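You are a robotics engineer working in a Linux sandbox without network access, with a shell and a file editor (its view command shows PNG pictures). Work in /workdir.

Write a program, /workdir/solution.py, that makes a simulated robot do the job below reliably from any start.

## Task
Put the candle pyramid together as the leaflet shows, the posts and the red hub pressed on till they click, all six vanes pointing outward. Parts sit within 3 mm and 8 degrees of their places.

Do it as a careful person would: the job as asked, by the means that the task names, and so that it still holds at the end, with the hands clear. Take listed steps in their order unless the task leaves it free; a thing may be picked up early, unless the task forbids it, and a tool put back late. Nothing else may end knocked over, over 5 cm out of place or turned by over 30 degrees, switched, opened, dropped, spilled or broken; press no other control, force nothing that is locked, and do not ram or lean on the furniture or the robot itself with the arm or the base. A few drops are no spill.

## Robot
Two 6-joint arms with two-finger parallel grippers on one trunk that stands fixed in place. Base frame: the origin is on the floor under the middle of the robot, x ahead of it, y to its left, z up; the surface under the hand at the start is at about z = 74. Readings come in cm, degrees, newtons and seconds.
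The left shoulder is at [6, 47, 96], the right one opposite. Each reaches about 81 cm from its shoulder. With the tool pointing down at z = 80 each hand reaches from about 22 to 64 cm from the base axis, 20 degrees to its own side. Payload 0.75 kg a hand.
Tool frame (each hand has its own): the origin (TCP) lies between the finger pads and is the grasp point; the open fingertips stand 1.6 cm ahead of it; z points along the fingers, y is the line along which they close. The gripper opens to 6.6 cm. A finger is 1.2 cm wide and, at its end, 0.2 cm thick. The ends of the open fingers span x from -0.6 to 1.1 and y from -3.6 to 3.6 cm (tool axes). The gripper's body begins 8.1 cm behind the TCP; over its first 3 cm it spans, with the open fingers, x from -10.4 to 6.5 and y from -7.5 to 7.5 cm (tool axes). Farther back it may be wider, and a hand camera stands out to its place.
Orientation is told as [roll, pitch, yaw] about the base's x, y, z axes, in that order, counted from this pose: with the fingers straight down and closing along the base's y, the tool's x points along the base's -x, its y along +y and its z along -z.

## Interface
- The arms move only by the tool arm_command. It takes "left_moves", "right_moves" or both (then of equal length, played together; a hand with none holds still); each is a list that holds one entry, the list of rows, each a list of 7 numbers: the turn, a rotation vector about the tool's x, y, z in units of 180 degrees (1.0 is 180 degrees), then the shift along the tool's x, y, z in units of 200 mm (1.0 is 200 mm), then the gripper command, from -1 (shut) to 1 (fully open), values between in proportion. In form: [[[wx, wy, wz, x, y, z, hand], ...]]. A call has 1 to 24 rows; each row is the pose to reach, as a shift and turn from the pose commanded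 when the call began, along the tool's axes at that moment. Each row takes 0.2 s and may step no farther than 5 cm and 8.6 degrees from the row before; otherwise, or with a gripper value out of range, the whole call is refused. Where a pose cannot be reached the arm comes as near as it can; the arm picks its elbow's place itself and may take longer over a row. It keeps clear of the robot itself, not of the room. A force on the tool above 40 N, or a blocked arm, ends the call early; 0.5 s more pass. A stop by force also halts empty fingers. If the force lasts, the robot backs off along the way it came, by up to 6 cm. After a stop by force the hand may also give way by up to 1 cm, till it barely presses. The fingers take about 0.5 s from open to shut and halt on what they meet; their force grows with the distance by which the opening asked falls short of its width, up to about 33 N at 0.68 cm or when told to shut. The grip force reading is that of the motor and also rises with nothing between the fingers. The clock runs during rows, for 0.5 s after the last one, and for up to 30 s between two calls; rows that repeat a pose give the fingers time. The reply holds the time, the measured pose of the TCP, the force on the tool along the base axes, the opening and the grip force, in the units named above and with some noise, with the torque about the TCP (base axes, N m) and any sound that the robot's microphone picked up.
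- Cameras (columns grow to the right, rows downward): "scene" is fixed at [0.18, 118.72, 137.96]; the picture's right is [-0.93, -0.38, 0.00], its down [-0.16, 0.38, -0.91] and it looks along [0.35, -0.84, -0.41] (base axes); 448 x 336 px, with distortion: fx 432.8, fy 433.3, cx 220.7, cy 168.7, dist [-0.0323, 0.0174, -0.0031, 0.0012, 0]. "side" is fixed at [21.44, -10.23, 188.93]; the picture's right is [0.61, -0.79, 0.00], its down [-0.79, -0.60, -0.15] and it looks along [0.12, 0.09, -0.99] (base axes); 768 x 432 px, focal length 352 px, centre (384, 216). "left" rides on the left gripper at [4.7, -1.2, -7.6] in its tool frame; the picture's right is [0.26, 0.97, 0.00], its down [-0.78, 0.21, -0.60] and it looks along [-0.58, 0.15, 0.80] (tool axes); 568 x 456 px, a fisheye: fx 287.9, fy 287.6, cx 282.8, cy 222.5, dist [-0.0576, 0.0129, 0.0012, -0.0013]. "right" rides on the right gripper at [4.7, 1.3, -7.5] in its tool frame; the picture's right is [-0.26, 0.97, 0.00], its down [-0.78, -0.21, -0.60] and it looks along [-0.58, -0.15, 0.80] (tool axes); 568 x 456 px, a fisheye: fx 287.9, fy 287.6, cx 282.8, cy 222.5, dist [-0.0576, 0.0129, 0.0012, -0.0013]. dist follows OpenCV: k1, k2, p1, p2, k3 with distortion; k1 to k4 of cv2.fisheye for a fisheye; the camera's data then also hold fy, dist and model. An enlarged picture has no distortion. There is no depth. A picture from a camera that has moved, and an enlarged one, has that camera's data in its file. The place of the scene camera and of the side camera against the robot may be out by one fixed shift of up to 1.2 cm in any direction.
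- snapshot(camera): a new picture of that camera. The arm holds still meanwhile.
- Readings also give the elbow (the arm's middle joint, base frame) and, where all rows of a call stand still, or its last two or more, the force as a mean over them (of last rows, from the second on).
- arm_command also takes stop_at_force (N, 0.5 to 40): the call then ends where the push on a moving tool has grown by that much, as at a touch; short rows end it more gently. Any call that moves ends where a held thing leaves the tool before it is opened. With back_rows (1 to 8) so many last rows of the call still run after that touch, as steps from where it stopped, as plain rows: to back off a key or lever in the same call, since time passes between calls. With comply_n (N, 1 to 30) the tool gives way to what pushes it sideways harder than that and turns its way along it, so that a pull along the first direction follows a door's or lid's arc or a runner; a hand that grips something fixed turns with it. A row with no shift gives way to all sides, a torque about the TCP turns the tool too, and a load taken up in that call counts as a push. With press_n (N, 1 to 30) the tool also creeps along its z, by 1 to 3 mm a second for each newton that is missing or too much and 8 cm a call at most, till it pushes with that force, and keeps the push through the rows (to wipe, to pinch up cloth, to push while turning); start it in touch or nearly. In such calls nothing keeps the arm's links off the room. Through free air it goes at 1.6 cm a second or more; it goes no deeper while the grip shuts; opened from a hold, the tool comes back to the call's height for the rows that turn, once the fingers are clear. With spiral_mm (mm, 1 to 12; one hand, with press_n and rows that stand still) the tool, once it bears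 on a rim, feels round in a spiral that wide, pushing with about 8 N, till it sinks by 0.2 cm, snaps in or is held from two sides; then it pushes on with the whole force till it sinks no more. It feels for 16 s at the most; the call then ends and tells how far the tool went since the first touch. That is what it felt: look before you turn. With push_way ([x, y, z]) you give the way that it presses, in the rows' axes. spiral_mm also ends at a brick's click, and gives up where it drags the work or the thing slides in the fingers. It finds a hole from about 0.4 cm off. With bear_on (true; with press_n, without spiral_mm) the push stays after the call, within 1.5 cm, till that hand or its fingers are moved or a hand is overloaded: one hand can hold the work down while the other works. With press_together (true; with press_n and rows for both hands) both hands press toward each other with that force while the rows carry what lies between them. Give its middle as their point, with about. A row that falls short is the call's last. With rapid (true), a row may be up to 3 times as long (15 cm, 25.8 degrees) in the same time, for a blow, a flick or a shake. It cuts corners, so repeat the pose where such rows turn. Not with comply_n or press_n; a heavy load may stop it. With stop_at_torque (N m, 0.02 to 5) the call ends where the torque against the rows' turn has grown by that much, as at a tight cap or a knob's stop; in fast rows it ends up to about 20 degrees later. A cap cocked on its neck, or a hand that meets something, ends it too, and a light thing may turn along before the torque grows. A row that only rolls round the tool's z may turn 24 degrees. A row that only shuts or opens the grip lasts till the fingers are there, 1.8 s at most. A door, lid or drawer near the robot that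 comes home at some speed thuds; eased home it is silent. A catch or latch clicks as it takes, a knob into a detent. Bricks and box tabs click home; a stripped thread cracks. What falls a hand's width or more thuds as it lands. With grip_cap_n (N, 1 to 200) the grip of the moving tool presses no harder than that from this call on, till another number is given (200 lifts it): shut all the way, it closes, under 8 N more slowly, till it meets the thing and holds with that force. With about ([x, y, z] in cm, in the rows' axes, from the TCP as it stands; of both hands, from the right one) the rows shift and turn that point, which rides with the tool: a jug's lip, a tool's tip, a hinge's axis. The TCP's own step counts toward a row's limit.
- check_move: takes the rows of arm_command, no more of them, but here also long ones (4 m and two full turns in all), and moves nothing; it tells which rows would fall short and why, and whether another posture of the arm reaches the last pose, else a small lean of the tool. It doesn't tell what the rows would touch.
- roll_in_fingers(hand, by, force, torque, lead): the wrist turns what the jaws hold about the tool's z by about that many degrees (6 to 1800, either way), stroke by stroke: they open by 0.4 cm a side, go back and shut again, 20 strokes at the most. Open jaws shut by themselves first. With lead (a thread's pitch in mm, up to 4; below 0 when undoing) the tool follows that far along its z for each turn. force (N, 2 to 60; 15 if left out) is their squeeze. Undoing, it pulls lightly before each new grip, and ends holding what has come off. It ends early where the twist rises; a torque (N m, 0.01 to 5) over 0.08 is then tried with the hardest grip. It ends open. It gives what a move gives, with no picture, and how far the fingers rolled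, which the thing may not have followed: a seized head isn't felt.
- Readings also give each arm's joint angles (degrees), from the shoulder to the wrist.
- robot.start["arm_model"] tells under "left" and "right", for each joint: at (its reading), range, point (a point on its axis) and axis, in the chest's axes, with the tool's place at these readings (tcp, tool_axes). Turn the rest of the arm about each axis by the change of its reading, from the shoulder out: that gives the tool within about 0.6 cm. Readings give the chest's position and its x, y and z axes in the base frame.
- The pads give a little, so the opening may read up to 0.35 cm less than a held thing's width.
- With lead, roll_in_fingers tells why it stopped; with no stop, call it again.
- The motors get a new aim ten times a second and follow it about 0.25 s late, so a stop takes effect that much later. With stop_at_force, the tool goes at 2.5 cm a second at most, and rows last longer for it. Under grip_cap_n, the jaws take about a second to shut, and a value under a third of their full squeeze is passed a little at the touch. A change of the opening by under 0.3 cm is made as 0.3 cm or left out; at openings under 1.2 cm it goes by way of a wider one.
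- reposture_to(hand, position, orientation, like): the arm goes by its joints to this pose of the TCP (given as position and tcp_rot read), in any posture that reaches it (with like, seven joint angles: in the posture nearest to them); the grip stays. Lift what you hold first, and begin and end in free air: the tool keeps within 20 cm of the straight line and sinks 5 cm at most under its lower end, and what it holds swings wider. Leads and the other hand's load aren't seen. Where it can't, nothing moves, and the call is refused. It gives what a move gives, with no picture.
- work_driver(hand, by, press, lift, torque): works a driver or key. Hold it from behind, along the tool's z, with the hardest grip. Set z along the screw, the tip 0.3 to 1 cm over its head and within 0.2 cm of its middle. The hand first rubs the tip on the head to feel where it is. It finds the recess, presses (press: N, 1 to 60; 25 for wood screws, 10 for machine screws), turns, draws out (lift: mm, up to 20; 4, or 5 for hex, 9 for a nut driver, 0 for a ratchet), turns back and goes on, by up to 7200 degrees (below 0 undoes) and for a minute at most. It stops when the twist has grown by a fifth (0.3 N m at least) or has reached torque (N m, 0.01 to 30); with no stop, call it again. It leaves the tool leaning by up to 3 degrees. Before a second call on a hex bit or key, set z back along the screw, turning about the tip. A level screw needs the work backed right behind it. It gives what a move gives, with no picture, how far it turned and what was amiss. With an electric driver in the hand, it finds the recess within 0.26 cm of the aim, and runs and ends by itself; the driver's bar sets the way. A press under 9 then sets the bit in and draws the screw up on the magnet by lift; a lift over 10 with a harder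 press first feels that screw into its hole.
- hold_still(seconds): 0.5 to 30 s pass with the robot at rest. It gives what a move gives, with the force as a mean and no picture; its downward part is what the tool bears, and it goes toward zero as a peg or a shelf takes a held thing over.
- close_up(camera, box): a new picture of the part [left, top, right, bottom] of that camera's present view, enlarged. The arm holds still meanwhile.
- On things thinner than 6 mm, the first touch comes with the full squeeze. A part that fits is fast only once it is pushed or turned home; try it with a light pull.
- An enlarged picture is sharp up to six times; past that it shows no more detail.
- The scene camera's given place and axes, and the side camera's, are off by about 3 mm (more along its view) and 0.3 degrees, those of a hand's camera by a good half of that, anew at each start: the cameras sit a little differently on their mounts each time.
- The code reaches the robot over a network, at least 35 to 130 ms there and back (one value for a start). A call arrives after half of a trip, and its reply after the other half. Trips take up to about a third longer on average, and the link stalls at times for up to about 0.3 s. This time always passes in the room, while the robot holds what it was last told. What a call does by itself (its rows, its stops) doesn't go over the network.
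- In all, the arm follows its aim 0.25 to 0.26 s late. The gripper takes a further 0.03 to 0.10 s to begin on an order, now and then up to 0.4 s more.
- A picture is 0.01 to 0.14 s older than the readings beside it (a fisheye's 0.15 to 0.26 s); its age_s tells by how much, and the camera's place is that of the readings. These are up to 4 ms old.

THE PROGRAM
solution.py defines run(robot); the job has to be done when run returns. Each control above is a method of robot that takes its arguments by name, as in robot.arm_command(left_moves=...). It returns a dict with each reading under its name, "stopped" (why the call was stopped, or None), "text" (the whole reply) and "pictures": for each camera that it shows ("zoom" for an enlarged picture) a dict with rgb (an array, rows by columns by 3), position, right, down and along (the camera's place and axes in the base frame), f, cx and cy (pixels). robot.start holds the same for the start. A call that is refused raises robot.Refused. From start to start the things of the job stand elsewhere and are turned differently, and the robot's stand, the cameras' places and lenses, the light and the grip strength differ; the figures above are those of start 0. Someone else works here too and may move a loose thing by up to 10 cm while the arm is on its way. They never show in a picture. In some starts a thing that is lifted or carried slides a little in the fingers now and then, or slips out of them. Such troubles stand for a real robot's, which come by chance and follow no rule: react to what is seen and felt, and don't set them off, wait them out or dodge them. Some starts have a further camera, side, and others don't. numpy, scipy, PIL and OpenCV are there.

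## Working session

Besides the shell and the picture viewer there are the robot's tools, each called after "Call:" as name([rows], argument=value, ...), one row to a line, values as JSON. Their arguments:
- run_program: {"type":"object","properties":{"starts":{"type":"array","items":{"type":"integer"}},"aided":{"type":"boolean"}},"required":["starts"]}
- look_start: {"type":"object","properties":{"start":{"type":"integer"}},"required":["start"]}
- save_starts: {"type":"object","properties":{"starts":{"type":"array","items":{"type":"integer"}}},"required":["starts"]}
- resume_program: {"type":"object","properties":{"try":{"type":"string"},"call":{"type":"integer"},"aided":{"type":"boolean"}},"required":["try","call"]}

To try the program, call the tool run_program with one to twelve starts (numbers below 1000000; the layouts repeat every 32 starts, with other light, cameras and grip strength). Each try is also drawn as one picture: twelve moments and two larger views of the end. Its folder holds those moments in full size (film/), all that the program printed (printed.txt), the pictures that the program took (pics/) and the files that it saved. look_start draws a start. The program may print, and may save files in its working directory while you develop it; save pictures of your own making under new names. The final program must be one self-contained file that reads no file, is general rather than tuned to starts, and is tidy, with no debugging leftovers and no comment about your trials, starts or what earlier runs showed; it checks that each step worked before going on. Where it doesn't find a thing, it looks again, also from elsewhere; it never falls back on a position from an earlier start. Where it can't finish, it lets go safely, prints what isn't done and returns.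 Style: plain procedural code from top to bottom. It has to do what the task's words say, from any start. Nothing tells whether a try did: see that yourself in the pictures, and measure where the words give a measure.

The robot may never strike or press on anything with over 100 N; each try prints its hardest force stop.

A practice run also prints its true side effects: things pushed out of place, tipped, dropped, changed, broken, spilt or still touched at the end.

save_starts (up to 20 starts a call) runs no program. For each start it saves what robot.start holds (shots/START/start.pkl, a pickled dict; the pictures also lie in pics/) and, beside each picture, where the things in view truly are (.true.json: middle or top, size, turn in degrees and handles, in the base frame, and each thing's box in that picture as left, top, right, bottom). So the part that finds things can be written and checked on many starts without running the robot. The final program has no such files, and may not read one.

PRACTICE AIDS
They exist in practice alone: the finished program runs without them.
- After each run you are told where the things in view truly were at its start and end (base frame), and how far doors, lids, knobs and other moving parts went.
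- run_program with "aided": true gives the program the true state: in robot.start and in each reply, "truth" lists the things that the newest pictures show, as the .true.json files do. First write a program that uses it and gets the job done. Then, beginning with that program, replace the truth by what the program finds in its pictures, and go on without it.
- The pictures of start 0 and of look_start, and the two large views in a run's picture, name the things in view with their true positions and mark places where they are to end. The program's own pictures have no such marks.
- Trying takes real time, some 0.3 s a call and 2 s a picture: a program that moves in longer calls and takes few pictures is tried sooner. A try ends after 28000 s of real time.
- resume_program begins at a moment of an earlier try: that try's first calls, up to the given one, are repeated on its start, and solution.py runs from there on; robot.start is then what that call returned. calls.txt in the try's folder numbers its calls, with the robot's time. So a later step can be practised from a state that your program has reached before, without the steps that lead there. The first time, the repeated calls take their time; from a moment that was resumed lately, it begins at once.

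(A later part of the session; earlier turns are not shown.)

Call:
run_program(starts=[1020,1052,1084])

```text
start 1020: the program ran to its end; ended at 241 s after 137 calls; force stops 0; side effects: none; picture: runs/055_start1020/film.png
truly, at the start (base frame, cm): pyramid base middle [53.6, -2.3, 75.9], turned 7.0 degrees; turntable middle [65.0, 18.2, 84.2], turned -90.0 degrees; fir tree middle [39.8, 38.6, 77.4], turned -75.0 degrees; candle middle [43.5, -31.3, 77.7], turned -90.0 degrees; fir tree middle [38.2, 12.9, 77.4], turned 179.0 degrees; candle middle [43.5, -36.8, 77.7], turned -90.0 degrees; fir tree middle [52.9, 24.7, 77.4], turned -78.0 degrees; candle middle [43.5, -42.3, 77.7], turned -90.0 degrees; three-armed crown middle [65.7, 33.5, 75.3], turned 83.0 degrees; vane middle [54.7, -32.6, 75.3], turned 27.0 degrees; vane middle [61.0, -22.0, 75.5], turned 74.0 degrees; vane middle [69.0, -23.2, 76.3], turned -90.0 degrees; vane middle [65.0, -45.7, 75.1], turned -132.0 degrees; vane middle [78.1, -31.2, 75.1], turned -54.0 degrees; vane middle [65.3, -34.2, 75.5], turned -138.0 degrees; post middle [46.0, 36.7, 82.4], turned -90.0 degrees
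truly, at the end (base frame, cm): pyramid base middle [53.6, -2.3, 75.9], turned 7.0 degrees; turntable middle [65.0, 18.2, 84.2], turned -90.0 degrees; fir tree middle [39.8, 38.6, 77.4], turned -75.0 degrees; candle middle [43.5, -31.3, 77.7], turned -90.0 degrees; fir tree middle [38.2, 12.9, 77.4], turned 179.0 degrees; candle middle [43.5, -36.8, 77.7], turned -90.0 degrees; fir tree middle [52.9, 24.7, 77.4], turned -78.0 degrees; candle middle [43.5, -42.3, 77.7], turned -90.0 degrees; three-armed crown middle [65.7, 33.5, 75.3], turned 83.0 degrees; vane middle [54.7, -32.6, 75.3], turned 27.0 degrees; vane middle [61.0, -22.0, 75.5], turned 74.0 degrees; vane middle [69.1, -23.4, 76.2], turned -91.0 degrees; vane middle [65.0, -45.7, 75.1], turned -132.0 degrees; vane middle [78.1, -31.2, 75.1], turned -54.0 degrees; vane middle [65.3, -34.2, 75.5], turned -138.0 degrees; post middle [46.0, 36.7, 82.4], turned -90.0 degrees
45 0.0 -0.2 o1.10: [3: 16 7 29 F-9 -3 -2] [5: 21 10 37 F0 3 -7] [7: 31 9 52 F3 7 -9] vane 0.53 (0.70) o1.10
60 0.0 0.0 o1.10: [3: 5 8 17 F-1 0 -4] [5: 14 14 45 F1 2 -5] vane 0.34 (0.66) o1.10
45 0.0 0.0 o1.10: [3: 12 8 16 F0 0 -4] [5: 25 8 35 F2 0 -5] [7: 84 40 231 F-1 0 -3] vane 2.34 (0.72) o1.10
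out of the rack 0.7450255493296414 [ 69.67 -18.87  76.63]

start 1052: the program ran to its end; ended at 435 s after 227 calls; force stops 0; side effects: none; picture: runs/055_start1052/film.png
truly, at the start (base frame, cm): pyramid base middle [53.6, -2.3, 75.9], turned 7.0 degrees; turntable middle [65.0, 18.2, 84.2], turned -90.0 degrees; fir tree middle [39.8, 38.6, 77.4], turned -75.0 degrees; candle middle [43.5, -31.3, 77.7], turned -90.0 degrees; fir tree middle [38.2, 12.9, 77.4], turned 179.0 degrees; candle middle [43.5, -36.8, 77.7], turned -90.0 degrees; fir tree middle [52.9, 24.7, 77.4], turned -78.0 degrees; candle middle [43.5, -42.3, 77.7], turned -90.0 degrees; three-armed crown middle [65.7, 33.5, 75.3], turned 83.0 degrees; vane middle [54.7, -32.6, 75.3], turned 27.0 degrees; vane middle [61.0, -22.0, 75.5], turned 74.0 degrees; vane middle [69.0, -23.2, 76.3], turned -90.0 degrees; vane middle [65.0, -45.7, 75.1], turned -132.0 degrees; vane middle [78.1, -31.2, 75.1], turned -54.0 degrees; vane middle [65.3, -34.2, 75.5], turned -138.0 degrees; post middle [46.0, 36.7, 82.4], turned -90.0 degrees
truly, at the end (base frame, cm): pyramid base middle [53.6, -2.3, 75.9], turned 7.0 degrees; turntable middle [65.0, 18.2, 84.2], turned -90.0 degrees; fir tree middle [39.8, 38.6, 77.4], turned -75.0 degrees; candle middle [43.5, -31.3, 77.7], turned -90.0 degrees; fir tree middle [38.2, 12.9, 77.4], turned 179.0 degrees; candle middle [43.5, -36.8, 77.7], turned -90.0 degrees; fir tree middle [52.9, 24.7, 77.4], turned -78.0 degrees; candle middle [43.5, -42.3, 77.7], turned -90.0 degrees; three-armed crown middle [65.7, 33.5, 75.3], turned 83.0 degrees; vane middle [54.7, -32.6, 75.3], turned 27.0 degrees; vane middle [61.0, -22.0, 75.5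], turned 74.0 degrees; vane middle [70.4, -23.2, 76.1], turned -97.0 degrees; vane middle [65.0, -45.7, 75.1], turned -132.0 degrees; vane middle [78.1, -31.2, 75.1], turned -54.0 degrees; vane middle [65.3, -34.2, 75.5], turned -138.0 degrees; post middle [46.0, 36.7, 82.4], turned -90.0 degrees
45 0.0 -0.2 o1.09: [3: 16 -6 18 F-2 1 -5] [5: 23 -4 24 F0 4 -7] [7: 26 0 33 F-3 2 -7] [10: 40 2 47 F2 6 -12] vane 0.36 (0.62) o1.08
60 0.0 0.0 o1.06: [3: 30 -2 42 F3 3 -6] [5: 64 19 174 F2 1 -4] vane 1.72 (0.70) o1.08
out of the rack 0.3349682117144765 [ 69.5  -18.5   75.85]

start 1084: the program ran to its end; ended at 276 s after 166 calls; force stops 0; side effects: none; picture: runs/055_start1084/film.png
truly, at the start (base frame, cm): pyramid base middle [53.6, -2.3, 75.9], turned 7.0 degrees; turntable middle [65.0, 18.3, 84.2], turned -90.0 degrees; fir tree middle [39.8, 38.7, 77.4], turned -75.0 degrees; candle middle [43.5, -31.3, 77.7], turned -90.0 degrees; fir tree middle [38.2, 13.0, 77.4], turned 179.0 degrees; candle middle [43.5, -36.8, 77.7], turned -90.0 degrees; fir tree middle [52.9, 24.7, 77.4], turned -78.0 degrees; candle middle [43.5, -42.3, 77.7], turned -90.0 degrees; three-armed crown middle [65.7, 33.5, 75.3], turned 84.0 degrees; vane middle [54.7, -32.6, 75.3], turned 27.0 degrees; vane middle [61.0, -22.0, 75.5], turned 74.0 degrees; vane middle [69.0, -23.2, 76.3], turned -90.0 degrees; vane middle [65.0, -45.7, 75.1], turned -132.0 degrees; vane middle [78.1, -31.2, 75.1], turned -54.0 degrees; vane middle [65.3, -34.2, 75.5], turned -138.0 degrees; post middle [46.0, 36.7, 82.4], turned -90.0 degrees
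truly, at the end (base frame, cm): pyramid base middle [53.6, -2.3, 75.9], turned 7.0 degrees; turntable middle [65.0, 18.3, 84.2], turned -90.0 degrees; fir tree middle [39.8, 38.7, 77.4], turned -75.0 degrees; candle middle [43.5, -31.3, 77.7], turned -90.0 degrees; fir tree middle [38.2, 13.0, 77.4], turned 179.0 degrees; candle middle [43.5, -36.8, 77.7], turned -90.0 degrees; fir tree middle [52.9, 24.7, 77.4], turned -78.0 degrees; candle middle [43.5, -42.3, 77.7], turned -90.0 degrees; three-armed crown middle [65.7, 33.5, 75.3], turned 84.0 degrees; vane middle [54.7, -32.6, 75.3], turned 27.0 degrees; vane middle [61.0, -22.0, 75.5], turned 74.0 degrees; vane middle [70.2, -23.3, 76.1], turned -98.0 degrees; vane middle [65.0, -45.7, 75.1], turned -132.0 degrees; vane middle [78.1, -31.2, 75.1], turned -54.0 degrees; vane middle [65.3, -34.2, 75.5], turned -138.0 degrees; post middle [46.0, 36.7, 82.4], turned -90.0 degrees
45 0.0 -0.2 o1.09: [3: 6 9 7 F-1 0 -5] [5: 12 10 16 F0 4 -6] [7: 18 12 21 F-1 3 -8] [10: 25 17 35 F2 7 -11] vane 0.38 (0.83) o1.10
60 0.0 0.0 o1.09: [3: 13 10 22 F1 1 -4] [5: 24 13 62 F2 2 -5] vane 0.53 (0.75) o1.09
45 0.0 0.0 o1.09: [3: 12 4 14 F0 0 -5] [5: 15 7 19 F0 1 -8] [7: 21 11 30 F2 2 -10] [10: 30 16 39 F1 2 -11] vane 0.31 (0.83) o1.09
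60 0.2 0.0 o1.09: [3: 21 10 37 F0 1 -3] [5: 81 -27 182 F1 0 -3] vane 1.88 (0.83) o1.09
no reach
45 no stance
45 no stance
45 no stance
45 no stance
```

```bash
cd /workdir && wc -l src/*.py && cat src/k_do.py
```

```text
    35 src/a2_paint.py
   153 src/a_geom.py
   148 src/b_shape.py
   161 src/c_fit.py
   135 src/d_parts.py
   281 src/e_move.py
    45 src/f_calib.py
   162 src/g_room.py
   178 src/h2_ways.py
   129 src/h_plan.py
   177 src/i2_find.py
   115 src/i_see.py
    83 src/j_act.py
   126 src/k_do.py
   256 src/l_place.py
   156 src/n_survey.py
   134 src/o_mend.py
   114 src/p_job.py
  2588 total


# ------------------------------------------------------ gripping and handing over

EMPTY, BEARING_FORCE = 0.04, 16
# Light round parts are carried in a light grip, so that the pads do not shoot one away if it slips.
CARRYING_GRIP = {"tree": 10, "post": 10, "candle": 10}


def settle(arm, point, tolerance=0.15):
    """Steers the TCP to a point, or till the fingers bear on something. Returns how far off it stays."""
    for _ in range(3):
        if norm(point - arm.pose[:3, 3]) > tolerance and arm.force[2] < BEARING_FORCE:
            if steer(arm, [arm.pose[:3, 3]], point - arm.pose[:3, 3], weights=(1, 1, 1)):
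                return np.inf
    return norm(point - arm.pose[:3, 3])


def reach_for(world, arm, part, grasp, q):
    """Brings the open fingers round a part, by sight.

    Returns None, or its pose as this hand sees it: without and with a round part's turn about its axis."""
    T, start, views = links(arm.shoulder, q)[2], pose_of(part), []
    make_way(world, arm, q)
    if not go(world, arm, nearest_posture(arm, backed(T, BACK), q), open_span(grasp.width)):
        return None
    slack = (4, 4, 4, 0.6, 0.6, 0.6) if part.holder else (4, 4, 6, 1, 1, 0.3)
    for back, search, widest in ((1.8, 2.5, 60 * (part.kind in SYMMETRY)), (0, 0, 0)):
        views.append(look_at(arm, part))
        found = refit(world, views, part, slack, search, widest)
        if not found.sure or is_loose(part) and overlaps(part.kind, found.pose, [p for p in world.parts if p is not part]):
            part.lost = not part.holder
            return None
        believe(world, part, found.pose)
        goal = (found.pose @ inv(start) if riders(world, part) else motion_of(part.kind, start, found.pose)) @ T
        if norm(goal[:3, 3] - T[:3, 3]) > 2 or norm(turn_of(inv(T) @ goal)) > 20:
            return None
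        if glide(arm, backed(goal, back), 0.8 + back / 3) or not back and settle(arm, goal[:3, 3]) > 0.7:
            glide(arm, backed(arm.pose, BACK / 2), 1.0, free=False)
            return None
    return motion_of(part.kind, start, found.pose) @ start, found.pose


def shut_on(arm, part, grasp, seen):
    """Shuts the fingers. Returns where that leaves the part in them, or None if they hold nothing of its width."""
    set_fingers(arm, 0, 5, CARRYING_GRIP.get(part.kind, FULL_GRIP))
    if not max(0.6 * grasp.plain.width - 0.75, EMPTY) <= arm.opening < grasp.plain.width + 0.5:
        return None
    plain, grip = inv(grasp.shut) @ grasp.pose @ inv(arm.pose) @ np.array(seen)
    return shifted(grip, -(plain @ grasp.shut)[1, 3] * EY)


def take_hold(arm, part, grasp, grip):
    part.holder, part.grip, part.grasp, arm.load = arm, grip, grasp, part


def let_go(arm, wider=1.4):
    """Opens the fingers a little and draws them back."""
    set_fingers(arm, open_span(max(arm.opening, 0.3), wider), 4)
    for back in (BACK, BACK / 2):
        if glide(arm, backed(arm.pose, back), 1.0) != "out of reach":
            break


def still_held(world, arm):
    """Checks by the opening and by sight that the hand has its part, and how."""
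    part = arm.load
    seen = see_hold(world, arm, [look_at(arm, part)])
    if arm.opening < (EMPTY if part.grasp.plain.width < 1 else 0.3) and not (seen and part.kind == "vane"):
        part.pose, part.holder, part.lost, arm.load = pose_of(part), None, True, None
    return arm.load is part


def pick(world, part, way):
    arm, grasp = way.arm, way.grasp
    seen = reach_for(world, arm, part, grasp, way.stance.q)
    if seen is None:
        return False
    grip = shut_on(arm, part, grasp, seen)
    if grip is None:
        part.lost = True
        let_go(arm)
        return False
    rise = 11 if hangs(part) else 3.5
    take_hold(arm, part, grasp, grip)
    part.failures = 0
    glide(arm, shifted(arm.pose, rise * EZ), 1.0, free=False)
    return True


def drag(world, part, way):
    """Presses the shut fingers lightly on a part and draws it along. Where it ends up has to be seen."""
    arm = way.arm
    if reach_for(world, arm, part, Record(width=-np.inf), way.stance.q) is not None:
        pressed = shifted(arm.pose, -1.4 * EZ)
        if not glide(arm, pressed, 0.5, free=False) and not glide(arm, shifted(pressed, way.shift), 0.5, free=False):
            part.pose = shifted(part.pose, way.shift)
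        part.lost = True
        glide(arm, shifted(arm.pose, 3.5 * EZ), 1.0, free=False)
    return False


def hand_over(world, part, way):
    giver, taker = part.holder, other_arm(world, part.holder)
    make_way(world, giver, way.meeting.giving)
    if not go(world, giver, way.meeting.giving):
        return False
    seen = reach_for(world, taker, part, way.grasp, way.meeting.taking)
    if seen is None:
        return False
    grip = shut_on(taker, part, way.grasp, seen)
    if grip is None:
        let_go(taker)
        return False
    giver.load = None
    take_hold(taker, part, way.grasp, grip)
    let_go(giver)
    return True


def hold_of(part):
    """The grasp as it is by the last measurement."""
    G = inv(part.grip)
    hold = Record(pose=G, shut=G, width=max(part.holder.opening, 0.2) + 0.2, final=part.grasp.final)
    hold.plain = hold
    return hold
```

```bash
cd /workdir && cat src/e_move.py
```

```text
# ------------------------------------------------------------- moving an arm

FULL_OPENING, FULL_GRIP = 6.6, 200
SAG = np.array([0.0, 0.14, 0.16, 0.3, 0.3, 0.0])
BAND = np.array([0.33, 0.7, 0.55, 0.22, 0.2, 0.33])
CREEP = np.array([0.1, 0.05, 0.18, 0.35, 0.3, 0.2])
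COMPLIANCE = np.array([1.33, 0.216, 0.252, 5.5, 1.54, 5.5])
PLAY = np.array([0.0, 0.0, 0.0, 3.0, 4.0, 3.0])
SCATTER = np.array([0.06, 0.1, 0.15, 0.12, 0.14, 0.14])


def new_arm(robot, side):
    arm = Record(robot=robot, side=side, shoulder=np.array(robot.start["arm_model"][side]["point"][1])
                 + robot.start["chest position"], lens=robot.start["pictures"][side], offsets=np.zeros(6),
                 signs=np.array([-1, 1, 1, -1, 1, -1]) if side == "left" else np.ones(6),
                 habits=[], anchored=False, reply=None, clicks=0, span=FULL_OPENING, load=None, gains=np.ones(3, np.float32))
    take_reading(arm, robot.start)
    arm.given_mount = inv(arm.read) @ camera_pose(arm.lens)
    arm.mount = arm.given_mount
    arm.rest = easiest_postures(arm.shoulder, frame([28, 1.05 * arm.shoulder[1], 107], DOWN))[0]
    return arm


def camera_pose(picture):
    u, _, v = np.linalg.svd(np.stack([picture["right"], picture["down"], picture["along"]], 1))
    return frame(picture["position"], u @ v)


def corrected(arm, T, q, offsets):
    """Where the tool truly is when it reads T at the joint angles q."""
    return links(arm.shoulder, q + offsets)[2] @ inv(links(arm.shoulder, q)[2]) @ T


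def take_reading(arm, reply):
    side = arm.side
    R = Rotation.from_euler("xyz", reply[side + "_tcp_rot"], degrees=True).as_matrix() @ DOWN
    arm.read = frame(reply[side + "_position"], R)
    arm.joints = np.delete(reply[side + "_joint angles"], 2) * arm.signs
    arm.pose = corrected(arm, arm.read, arm.joints, arm.offsets)
    arm.q = nearest_posture(arm, arm.pose, arm.joints + arm.offsets)
    if arm.q is None or abs(arm.q - arm.joints - arm.offsets).max() > 1:
        arm.q = arm.joints + arm.offsets
    arm.opening, arm.force = reply[side + "_opening"], np.array(reply[side + "_force"])
    if reply is not arm.reply:
        listen(arm, reply)
    arm.reply = reply


def listen(arm, reply):
    """Counts the parts that are heard to click in, less those that are heard to come out."""
    heard = " ".join(line for line in reply.get("text", "").splitlines() if line.startswith("heard"))
    arm.clicks += heard.count("snap") - heard.count("pop")


def nearest_posture(arm, T, like):
    reaching = [q for q in postures(arm.shoulder, T) if np.isfinite(q[0])]
    return min(reaching, key=lambda q: abs(q - like).max(), default=None)


def torques(arm, q, point, force):
    """The joint torques (N m) of a force at a point of the hand."""
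    return np.degrees(force @ jacobian(arm, q, point)[:3]) / 100


def sag(arm, q):
    """How far the arm's weight turns each joint past its command."""
    elbow, wrist, T, _ = links(arm.shoulder, q)
    weight = torques(arm, q, apply(T, [-1, 0, -12]), -9 * EZ)
    weight[:3] += torques(arm, q, (elbow + wrist) / 2, -7 * EZ)[:3]
    weight[:2] += torques(arm, q, (arm.shoulder + elbow) / 2, -8 * EZ)[:2]
    return SAG * weight


def settled(q, target, band):
    """Where joints with friction come to rest."""
    q = np.clip(q, target - band, target + band)
    return q + CREEP * (target - q)


def frictions(arm, q, count=30):
    """Likely values of each joint's further sag and dead band near a posture, from the latest moves."""
    draws = np.random.default_rng(0).normal(size=(2, 1500, 1))
    extra, band = 0.35 * draws[0] * np.ones(6), BAND * np.exp(0.25 * draws[1])
    doubt = np.zeros_like(extra)
    for age, (before, target, after) in enumerate(arm.habits[:-15:-1]):
        spread_ = SCATTER ** 2 * (1 + 0.35 * age) + (0.012 * norm(after - q)) ** 2
        doubt += 2.5 * np.log1p((settled(before, target + extra, band) - after) ** 2 / spread_ / 4)
    shares = np.cumsum(np.exp(doubt.min(0) - doubt), 0)
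    picks = np.stack([np.searchsorted(s, (np.arange(count) + 0.5) / count * s[-1]) for s in shares.T], 1)
    return np.take_along_axis(extra, picks, 0), np.take_along_axis(band, picks, 0)


def note_habit(arm, before):
    """Notes where a free move came to rest. Farther off than friction explains, the commanded pose is not what it seems."""
    target = arm.aim + arm.offsets + sag(arm, arm.q)
    arm.anchored &= abs(target - arm.q).max() < 2.4
    if arm.anchored:
        arm.habits.append((before, target, arm.q))


def grip_value(span):
    return float(np.clip(2 * span / FULL_OPENING - 1, -1, 1))


def command(arm, control, **arguments):
    """Calls a control that moves the arm, and takes its readings. Returns why it did not get there, or None."""
    try:
        take_reading(arm, control(**arguments))
    except arm.robot.Refused as refusal:
        return f"refused: {refusal}"
    return arm.reply["stopped"] or ("cut short" if "out of reach" in arm.reply["text"] else None)


def anchor(arm, q=None):
    """Gives the arm a command in absolute terms, so that the commanded pose is known. Returns why it stopped, or None."""
    q = arm.q if q is None else q
    aim = q - arm.offsets - sag(arm, q)
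    T = links(arm.shoulder, aim)[2]
    angles = Rotation.from_matrix(T[:3, :3] @ DOWN).as_euler("xyz", degrees=True)
    stop = command(arm, arm.robot.reposture_to, hand=arm.side, position=T[:3, 3].tolist(), orientation=angles.tolist(),
                   like=np.insert(aim * arm.signs, 2, 0.0).tolist())
    arm.aim, arm.anchored = arm.q - arm.offsets - sag(arm, arm.q) if stop else aim, not stop
    return stop


def send(arm, aims, span=None, **options):
    """Plays commanded joint angles, one row each. Returns why it stopped, or None."""
    arm.span = arm.span if span is None else span
    while aims:
        back, rows = inv(links(arm.shoulder, arm.aim)[2]), []
        for aim in aims[:24]:
            step = back @ links(arm.shoulder, aim)[2]
            row = np.r_[turn_of(step) / 180, step[:3, 3] / 20]
            if rows and norm(row[:3] - rows[-1][:3]) * 180 > 8.5:
                break
            rows.append([*row.tolist(), grip_value(arm.span)])
        stop = command(arm, arm.robot.arm_command, **{arm.side + "_moves": [rows]}, **options)
        arm.aim, aims = aims[len(rows) - 1], aims[len(rows):]
        if stop:
            arm.anchored = False
            return stop
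    return None


def spread(arm, aims, pace):
    """The commands with rows put in between, so that no row goes farther than the pace."""
    rows, last = [], arm.aim
    for aim in aims:
        shares = np.linspace(0, 1, int(abs(aim - last).max() / 3) + 2)
        poses = [links(arm.shoulder, last + share * (aim - last))[2] for share in shares]
        lengths = np.cumsum([0] + [max(norm(B[:3, 3] - A[:3, 3]) / pace, norm(turn_of(inv(A) @ B)) / 7.6,
                                       abs(aim - last).max() * shares[1] / 10, 1e-9)
                                   for A, B in zip(poses, poses[1:])])
        marks = np.linspace(0, lengths[-1], int(lengths[-1]) + 2)[1:]
        rows += [last + share * (aim - last) for share in np.interp(marks, lengths, shares)]
        last = aim
    return rows


def follow(arm, path, pace=3.5, rest=2, span=None, free=True):
    """Moves through true joint angles, allowing for sag and friction."""
    if not arm.anchored:
        anchor(arm)
    extra, band = (values.mean(0) for values in frictions(arm, path[-1]))
    drag, aims = band * (1 - CREEP), []
    pull = np.clip((arm.aim + arm.offsets + sag(arm, arm.q) + extra - arm.q) / drag, -1, 1)
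    before = arm.q
    for last, q in zip([arm.q, *path], path):
        before = np.where((q - last) * pull < 0, last, before)
        pull = np.where(abs(q - last) > 0.04, np.sign(q - last), pull)
        aims.append(q - arm.offsets - sag(arm, q) - extra + pull * drag)
    rows = spread(arm, aims, pace)
    stop = send(arm, rows + rows[-1:] * rest, span)
    short = inv(arm.pose) @ links(arm.shoulder, path[-1])[2]
    if stop == "cut short" and norm(short[:3, 3]) < 1 and norm(turn_of(short)) < 4:
        return None
    if stop or norm(short[:3, 3]) > 3 or norm(turn_of(short)) > 9 or abs(arm.q - path[-1]).max() > 30:
        arm.anchored = False
        return stop or "fell short"
    if free and rest:
        note_habit(arm, before)
    return None


def jacobian(arm, q, point):
    """The shift of a point of the hand and the hand's turn for a degree of each joint."""
    elbow, wrist, _, axes = links(arm.shoulder, q)
    levers = point - np.array([arm.shoulder, arm.shoulder, elbow, wrist, wrist, wrist])
    return np.vstack([np.radians(np.cross(axes, levers)).T, axes.T])


def steer(arm, points, shifts, free=True, weights=(1, 1, 0.4)):
    """Shifts points of the hand by a few millimetres, with the command that friction likeliest turns into that.

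    For a single point the hand is not turned."""
    if not arm.anchored:
        anchor(arm)
    extra, band = frictions(arm, arm.q)
    commanded, before, freedom = links(arm.shoulder, arm.aim)[2], arm.q, np.repeat([1, len(points) > 1], 3)
    rates, effect = inv(jacobian(arm, arm.aim, commanded[:3, 3])), np.vstack([jacobian(arm, before, p)[:3] for p in points])
    target, wanted = arm.aim + arm.offsets + sag(arm, before) + extra, np.ravel(shifts)
    step, chance = np.linalg.lstsq(effect @ rates * freedom, wanted, rcond=1e-6)[0], np.random.default_rng(1)
    for width in (0.6, 0.35, 0.2, 0.1, 0.04):
        steps = step + np.vstack([np.zeros(6), chance.normal(0, width, (250, 6)) * freedom])
        miss = (settled(before, target + (steps @ rates.T)[:, None], band) - before) @ effect.T - wanted
        costs = ((miss * np.tile(weights, len(points))) ** 2).sum(2).mean(1) / len(points)
        step = steps[np.argmin(costs + steps ** 2 @ np.repeat([0.004, 0.0005], 3))]
    aim = nearest_posture(arm, nudged(commanded, np.roll(step, 3), commanded[:3, 3]), arm.aim)
    stop = "out of reach" if aim is None else send(arm, [aim] * 3)
    if free and not stop:
        note_habit(arm, before)
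    return stop


def push_down(arm, start, point, force, play=0.0, aside=ORIGIN):
    """Pushes down at a point of the hand that rested at the posture start.

    The command takes up so much play in the joints, and is shifted aside by the joints with the least friction."""
    if not arm.anchored:
        anchor(arm)
    extra, band = (values.mean(0) for values in frictions(arm, start))
    load = torques(arm, start, point, -force * EZ)
    given = np.clip((arm.q - start) * np.sign(load), 0, play)
    aim = start - arm.offsets - sag(arm, start) - extra + COMPLIANCE * load + (band + given) * np.tanh(load / 0.3)
    aim[[0, 3, 4]] += np.linalg.pinv(jacobian(arm, start, point)[:2, [0, 3, 4]]) @ aside[:2]
    return send(arm, spread(arm, [aim], 0.5) + [aim] * 2)


def straight_path(arm, start, T, step=1.5):
    """Joint angles along the straight way from the posture start to T, or None."""
    A = links(arm.shoulder, start)[2]
    count = int(max(norm(T[:3, 3] - A[:3, 3]) / step, norm(turn_of(inv(A) @ T)) / (3 * step))) + 1
    path = [start]
    for k in range(count):
        q = nearest_posture(arm, between(A, T, (k + 1) / count), path[-1])
        if q is None or abs(q - path[-1]).max() > 40:
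            return None
        path.append(q)
    return path[1:]


def set_fingers(arm, span, rows, force=FULL_GRIP):
    if not arm.anchored:
        anchor(arm)
    return send(arm, [arm.aim] * rows, span, grip_cap_n=force)


# --------------------------------------------------------------- taking pictures

def fisheye_pixels(lens, local):
    off = np.hypot(local[:, 0], local[:, 1])
    theta = np.arctan2(off, local[:, 2])
    bent = theta * (1 + sum(k * theta ** (2 * n + 2) for n, k in enumerate(lens["dist"])))
    return local[:, :2] * (bent / np.maximum(off, 1e-9))[:, None] * [lens["f"], lens["fy"]] + [lens["cx"], lens["cy"]]


def look(arm, points=None, margin=18):
    """An enlarged picture from the hand's camera that takes in the points."""
    size = np.array(arm.lens["rgb"].shape[1::-1])
    middle, half = np.array([size[0] / 2, 160]), 150
    if points is not None:
        pixels = fisheye_pixels(arm.lens, apply(inv(arm.pose @ arm.mount), np.atleast_2d(points)))
        low, high = (np.clip(p, [70, 0], size - [70, 60]) for p in (pixels.min(0) - margin, pixels.max(0) + margin))
        middle, half = (low + high) / 2, np.clip((high - low).max() / 2, 40, 165)
    middle = np.clip(middle, half, size - half)
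    box = np.r_[middle - half, middle + half].round().astype(int)
    reply = arm.robot.close_up(camera=arm.side, box=box.tolist())
    listen(arm, reply)
    picture = reply["pictures"]["zoom"]
    view = view_of(picture, arm.gains)
    view.arm, view.joints, view.opening = arm, arm.joints, arm.opening
    view.read = camera_pose(picture) @ inv(arm.given_mount)
    locate(view)
    return view


def locate(view):
    view.tool = corrected(view.arm, view.read, view.joints, view.arm.offsets)
    view.pose = view.tool @ view.arm.mount
```

```bash
cd /workdir && cat src/l_place.py
```

```text
# ---------------------------------------------------------- putting a part in

GONE = Record(aside=ORIGIN, height=np.inf, lean=np.inf)


def look_at_seat(world, arm, part):
    return look(arm, np.vstack([corners_of(carrier_of(world, part.kind)),
                                apply(pose_of(part), [ORIGIN, 1.5 * MIDDLES[part.kind]])]), 20)


def see_seat(world, part, seat, arms, widest):
    """Sees a held part and its seat together. Returns the pose that it is to take as its hand reckons, or None."""
    mark, slack = carrier_of(world, part.kind), (0.8, 0.8, 6, 0.5, 0.5, 0.4)
    views = [look_at_seat(world, arm, part) for arm in arms]
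    fits = (refit(world, [view], mark, slack, 2.0, widest * (mark.kind != "base")) for view in views[::-1])
    found = next((found for found in fits if found.sure), None)
    if not found:
        mark.lost = True
        return None
    believe(world, mark, found.pose)
    below, above = guess_for(world, views, mark, slack), guess_for(world, views, part, HOLD_SLACK)
    fit(views, [below, above], view_slack=(1, 1, 1, 0.3, 0.3, 0.3))
    if above.score < 0.2:
        return None
    part.grip = inv(part.holder.pose) @ above.pose
    return motion_of(part.kind, above.pose, below.pose @ seat) @ above.pose


def see_amiss(world, part, seat, arms):
    """Sees how a part lies in its seat, since under load the hand is not where it reads.

    Returns its pose, how far its tip is off, less what a wrong depth in the picture explains, and its lean;
    or GONE if the seat is plain to see and the part is not; or None if the pictures tell nothing."""
    mark, tip, verdict = carrier_of(world, part.kind), tip_of(part.kind), None
    for arm in arms[::-1]:
        views = [look_at_seat(world, arm, part)]
        below = refit(world, views, mark, (3, 3, 6, 1, 1, 1), 2.0, 30 * (mark.kind != "base" and not part.holder))
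        if below.score > 0.45 and not part.holder:
            believe(world, mark, below.pose)
        above = refit(world, views, part, HOLD_SLACK if part.holder is arm else (5, 5, 5, 0.6, 0.6, 0.6), 1.2)
        if below.sure and above.sure:
            goal = motion_of(part.kind, above.pose, below.pose @ seat) @ above.pose
            off, sight = apply(above.pose, tip) - apply(goal, tip), unit(goal[:3, 3] - views[0].pose[:3, 3])
            height = off[2] - sight[2] * (off[:2] @ sight[:2]) / (sight[:2] @ sight[:2] + 0.3)
            return Record(pose=above.pose, aside=off * [1, 1, 0], height=height, lean=norm(turn_of(inv(goal) @ above.pose)))
        if below.score > 0.45 and above.count > 40:
            verdict = GONE
    return verdict


def tip_of(kind):
    """The point of a part that enters first."""
    return -STEPS[kind].depth * EZ * (kind not in ("crown", "hub", "candle"))


def step_to(part, goal, height, free=True):
    """Steers the part's tip, or the crown's three holes, to a height over its place. Returns the most that is then amiss."""
    tips = np.array([seat[:3, 3] for seat in STEPS["post"].seats] if part.kind == "crown" else [tip_of(part.kind)])
    aims = apply(goal, tips + height * EZ)
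    steer(part.holder, apply(pose_of(part), tips), aims - apply(pose_of(part), tips), free)
    miss = apply(pose_of(part), tips) - aims
    return Record(aside=norm(miss[:, :2], axis=1).max(), height=miss[:, 2].max())


def lower_in(part, goal):
    """Brings the tip close over its hole, and then half a centimetre into it.

    The crown only goes onto the points of its pins and slides down by itself: in the hand it would lever the posts out."""
    depth = STEPS[part.kind].depth
    for height in (depth + 0.5, depth + 0.25):
        miss = step_to(part, goal, height)
    for _ in range(4):
        if miss.aside > (0.05 if part.kind in ("vane", "hub") else 0.08) or miss.height > 0.2:
            miss = step_to(part, goal, depth + 0.15)
    step_to(part, goal, depth - 0.15, False)
    if part.kind != "crown" and 0.05 < step_to(part, goal, depth - 0.55, False).height < 0.45:
        step_to(part, goal, depth - 0.8, False)


def has_entered(kind, seen):
    if kind == "crown":
        return norm(seen.aside) < 0.16 and seen.lean < 1.6
    return norm(seen.aside) < 0.8 and seen.height < STEPS[kind].depth - 0.35


def hover(part, goal, height, free=True):
    return glide(part.holder, goal @ frame(height * EZ) @ inv(part.grip), 0.7, free=free)


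def watch_seat(world, arm, part, seat):
    """Takes a hand's camera to where it sees the part go in."""
    depth = STEPS[part.kind].depth
    around_tip = [polar(0.9, a, z) for a in (0, 120, 240) for z in (depth + 0.1, depth + 0.8)] + tip_of(part.kind)
    points = apply(pose_of(carrier_of(world, part.kind)) @ seat, around_tip)
    return watch(world, arm, points, 15 if part.kind == "hub" else 28, shown=[part])


def sink(world, part, seat, goal, arms):
    """Takes a part that has entered down to its seat. Returns False if it is seen to be stuck on the way."""
    for height in (0.25, 0.05) if part.kind in CLICKING else (0.2, -0.05, -0.25):
        step_to(part, goal, height, False)
    seen = part.kind not in CLICKING and see_amiss(world, part, seat, arms)
    return not seen or seen.height < 0.33


def enter(world, part, seat, arms):
    """Tries till the part is seen to be in its hole. Returns the pose that it is to take, or None."""
    kind, depth = part.kind, STEPS[part.kind].depth
    for attempt in range(5):
        goal = see_seat(world, part, seat, arms, 180 if attempt == 0 else 10)
        if goal is not None and attempt == 0:
            goal = None if hover(part, goal, HOVER[kind]) else see_seat(world, part, seat, arms, 0)
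        if goal is not None and kind == "crown":
            for height in np.arange(pose_of(part)[2, 3] - goal[2, 3] - 0.5, 2.3, -0.5):
                step_to(part, goal, height)
            goal = see_seat(world, part, seat, arms, 0)
        if goal is None:
            return None
        lower_in(part, goal)
        seen = see_amiss(world, part, seat, arms)
        if seen and has_entered(kind, seen) and (kind == "crown" or sink(world, part, seat, goal, arms)):
            return goal
        if part.holder.opening < EMPTY or hover(part, goal, depth + 1.1, False):
            return None
    return None


def press_home(world, part, arm, arms):
    """Pushes harder and harder till something is heard.

    The hub is kept in the middle by sight: a shaft that leans on the crown would lever the posts out."""
    start, clicks, aside, point = arm.q, arm.clicks, np.zeros(3), arm.pose[:3, 3]
    foot, play = np.r_[pose_of(part)[:2, 3], point[2]] if part.kind in CLICKING else point, PLAY * (part.kind == "post")
    for force in range(5, 30, 3):
        if push_down(arm, start, foot, force, play, aside) or arm.clicks != clicks or norm(arm.pose[:3, 3] - point) > 2.5:
            break
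        seen = part.kind == "hub" and see_amiss(world, part, STEPS["hub"].seats[0], arms)
        if seen:
            aside = np.clip(aside - seen.aside, -1.0, 1.0)
    push_down(arm, np.where(play, start, arm.q), foot, 0)


def place(world, part, way):
    """Puts the held part in, presses it home, lets go and checks how it sits."""
    arm, kind = part.holder, part.kind
    make_way(world, arm, way.stance.q)
    above = (nearest_posture(arm, shifted(way.stance.pose, (HOVER[kind] + more) * EZ), way.stance.q) for more in (1.3, 0))
    if not go(world, arm, next(q for q in above if q is not None)):
        return False
    if kind == "post":
        set_fingers(arm, 0, 2)
    helper, clicks = other_arm(world, arm), arm.clicks
    arms = [arm, helper] if watch_seat(world, helper, part, way.seat) else [arm]
    goal = enter(world, part, way.seat, arms)
    if goal is None:
        if arm.pose[2, 3] < way.stance.pose[2, 3] + HOVER[kind]:
            glide(arm, shifted(arm.pose, HOVER[kind] * EZ), 0.7, free=False)
        return False
    for _ in range(2):
        if kind in CLICKING and arm.clicks <= clicks:
            press_home(world, part, arm, arms)
    part.pressed = int(arm.clicks > clicks)
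    part.parent, part.holder, arm.load = carrier_of(world, kind), None, None
    part.seat = way.seat @ spin(turn_of(inv(pose_of(part.parent) @ way.seat) @ goal)[2] * (kind in ROUND) * EZ)
    let_go(arm)
    return part.pressed or sits_well(world, part, arms)


def is_home(kind, aside, height, lean):
    """Whether a part sits in its seat; one that has to click may still lack its last push."""
    return aside < 0.9 and height < (0.5 if kind in CLICKING else 0.27) and lean < 12


def sits_well(world, part, arms):
    """Looks at a part that was put in, if need be from elsewhere. One that is seen not to be home counts as loose again."""
    sights = []
    for arm in [None] + free_arms(world, pose_of(part)[:3, 3]):
        if arm is None or watch_seat(world, arm, part, part.seat):
            sights += filter(None, [see_amiss(world, part, part.seat, [arm] if arm else arms)])
            if any(is_home(part.kind, norm(seen.aside), seen.height, seen.lean) for seen in sights):
                return True
    if sights:
        poses = [seen.pose for seen in sights if seen is not GONE]
        for rider in riders(world, part)[::-1]:
            rider.pose, rider.parent, rider.lost = pose_of(rider), None, True
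        part.pose, part.parent, part.lost = poses[-1] if poses else pose_of(part), None, not poses
    return not sights


# ------------------------------------------------- turning the rotor or the base

def arc(part, T, by):
    """The tool's poses as it turns a part about its upright axis."""
    return [nudged(T, np.r_[a * EZ, ORIGIN], pose_of(part)[:3, 3]) for a in np.linspace(0, by, int(abs(by) / 4) + 2)[1:]]


def arc_path(arm, part, q, by):
    path = [q]
    for T in arc(part, links(arm.shoulder, q)[2], by):
        path.append(nearest_posture(arm, T, path[-1]))
        if path[-1] is None or abs(path[-1] - path[-2]).max() > 20 or abs(path[-1][4]) < 10:
            return None
    return path[1:]


def way_round(world, part, by):
    """The hand and the grasp with which to turn a part."""
    room, still = room_of(world), room_of(world, [part] + riders(world, part))
    spots = {"base": [cup @ T for cup in ring(8.8, 0, 3, 60) for T in spins("base")], "turntable": spins("turntable"),
             "hub": [vane.seat for vane in riders(world, part)]}[part.kind]
    grasps = [turned_grasp(g, spot) for g in HANDLES[part.kind] for spot in spots]
    starts = pose_of(part) @ np.array([g.pose for g in grasps])
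    ends = nudged(np.eye(4), np.r_[by * EZ, ORIGIN], pose_of(part)[:3, 3]) @ starts
    best = Record(cost=np.inf)
    for arm in [arm for arm in world.arms.values() if not arm.load]:
        q, costs = easiest_postures(arm.shoulder, starts)
        costs = costs + easiest_postures(arm.shoulder, ends)[1] + [g.cost for g in grasps]
        for k in np.argsort(costs):
            if costs[k] >= best.cost:
                break
            span, path = open_span(grasps[k].width), arc_path(arm, part, q[k], by)
            if path and all(arm_gap(still, arm, step, span) > 0.8 for step in path[::2]):
                cost = costs[k] + stance_cost(room, arm, q[k], span, 0) + stance_cost(still, arm, path[-1], span, 0)
                if cost < best.cost:
                    best = Record(cost=cost, arm=arm, grasp=grasps[k], q=q[k], by=by)
    return best


def swing(world, part, by):
    """Turns the base, the turntable or the hub by that much, or by as much of it as one stroke allows.

    The hub is driven by a blade between the open fingers: a grip would press the shaft against the crown."""
    slack = 9 * np.sign(by) * (part.kind == "hub")
    ways = [way_round(world, part, stroke + slack) for stroke in {by, *np.clip(by, [-70, -45, -25], [70, 45, 25])}]
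    way = min(ways, key=lambda w: w.cost - abs(getattr(w, "by", 0)) / 12)
    if np.isinf(way.cost):
        return False
    arm = way.arm
    if reach_for(world, arm, part, way.grasp, way.q) is None:
        return False
    if not slack:
        set_fingers(arm, 0, 5)
    path = arc_path(arm, part, arm.q, way.by)
    turned_round = arm.opening > EMPTY and path is not None and not follow(arm, path, 1.2, free=False)
    if turned_round:
        turn_in_mind(part, way.by - slack)
    let_go(arm, 0 if slack else 1.4)
    if part.kind == "base":
        watch(world, arm, apply(part.pose, BASE_RIM), 60, (32, 38), [part])
    found = refit(world, [look_at(arm, part)], part, (1, 1, 8, 0.6, 0.6, 0.4), 4.0 if part.kind == "base" else 2.0, 60)
    part.lost = found.score < 0.4
    if not part.lost:
        believe(world, part, found.pose)
    return turned_round
```

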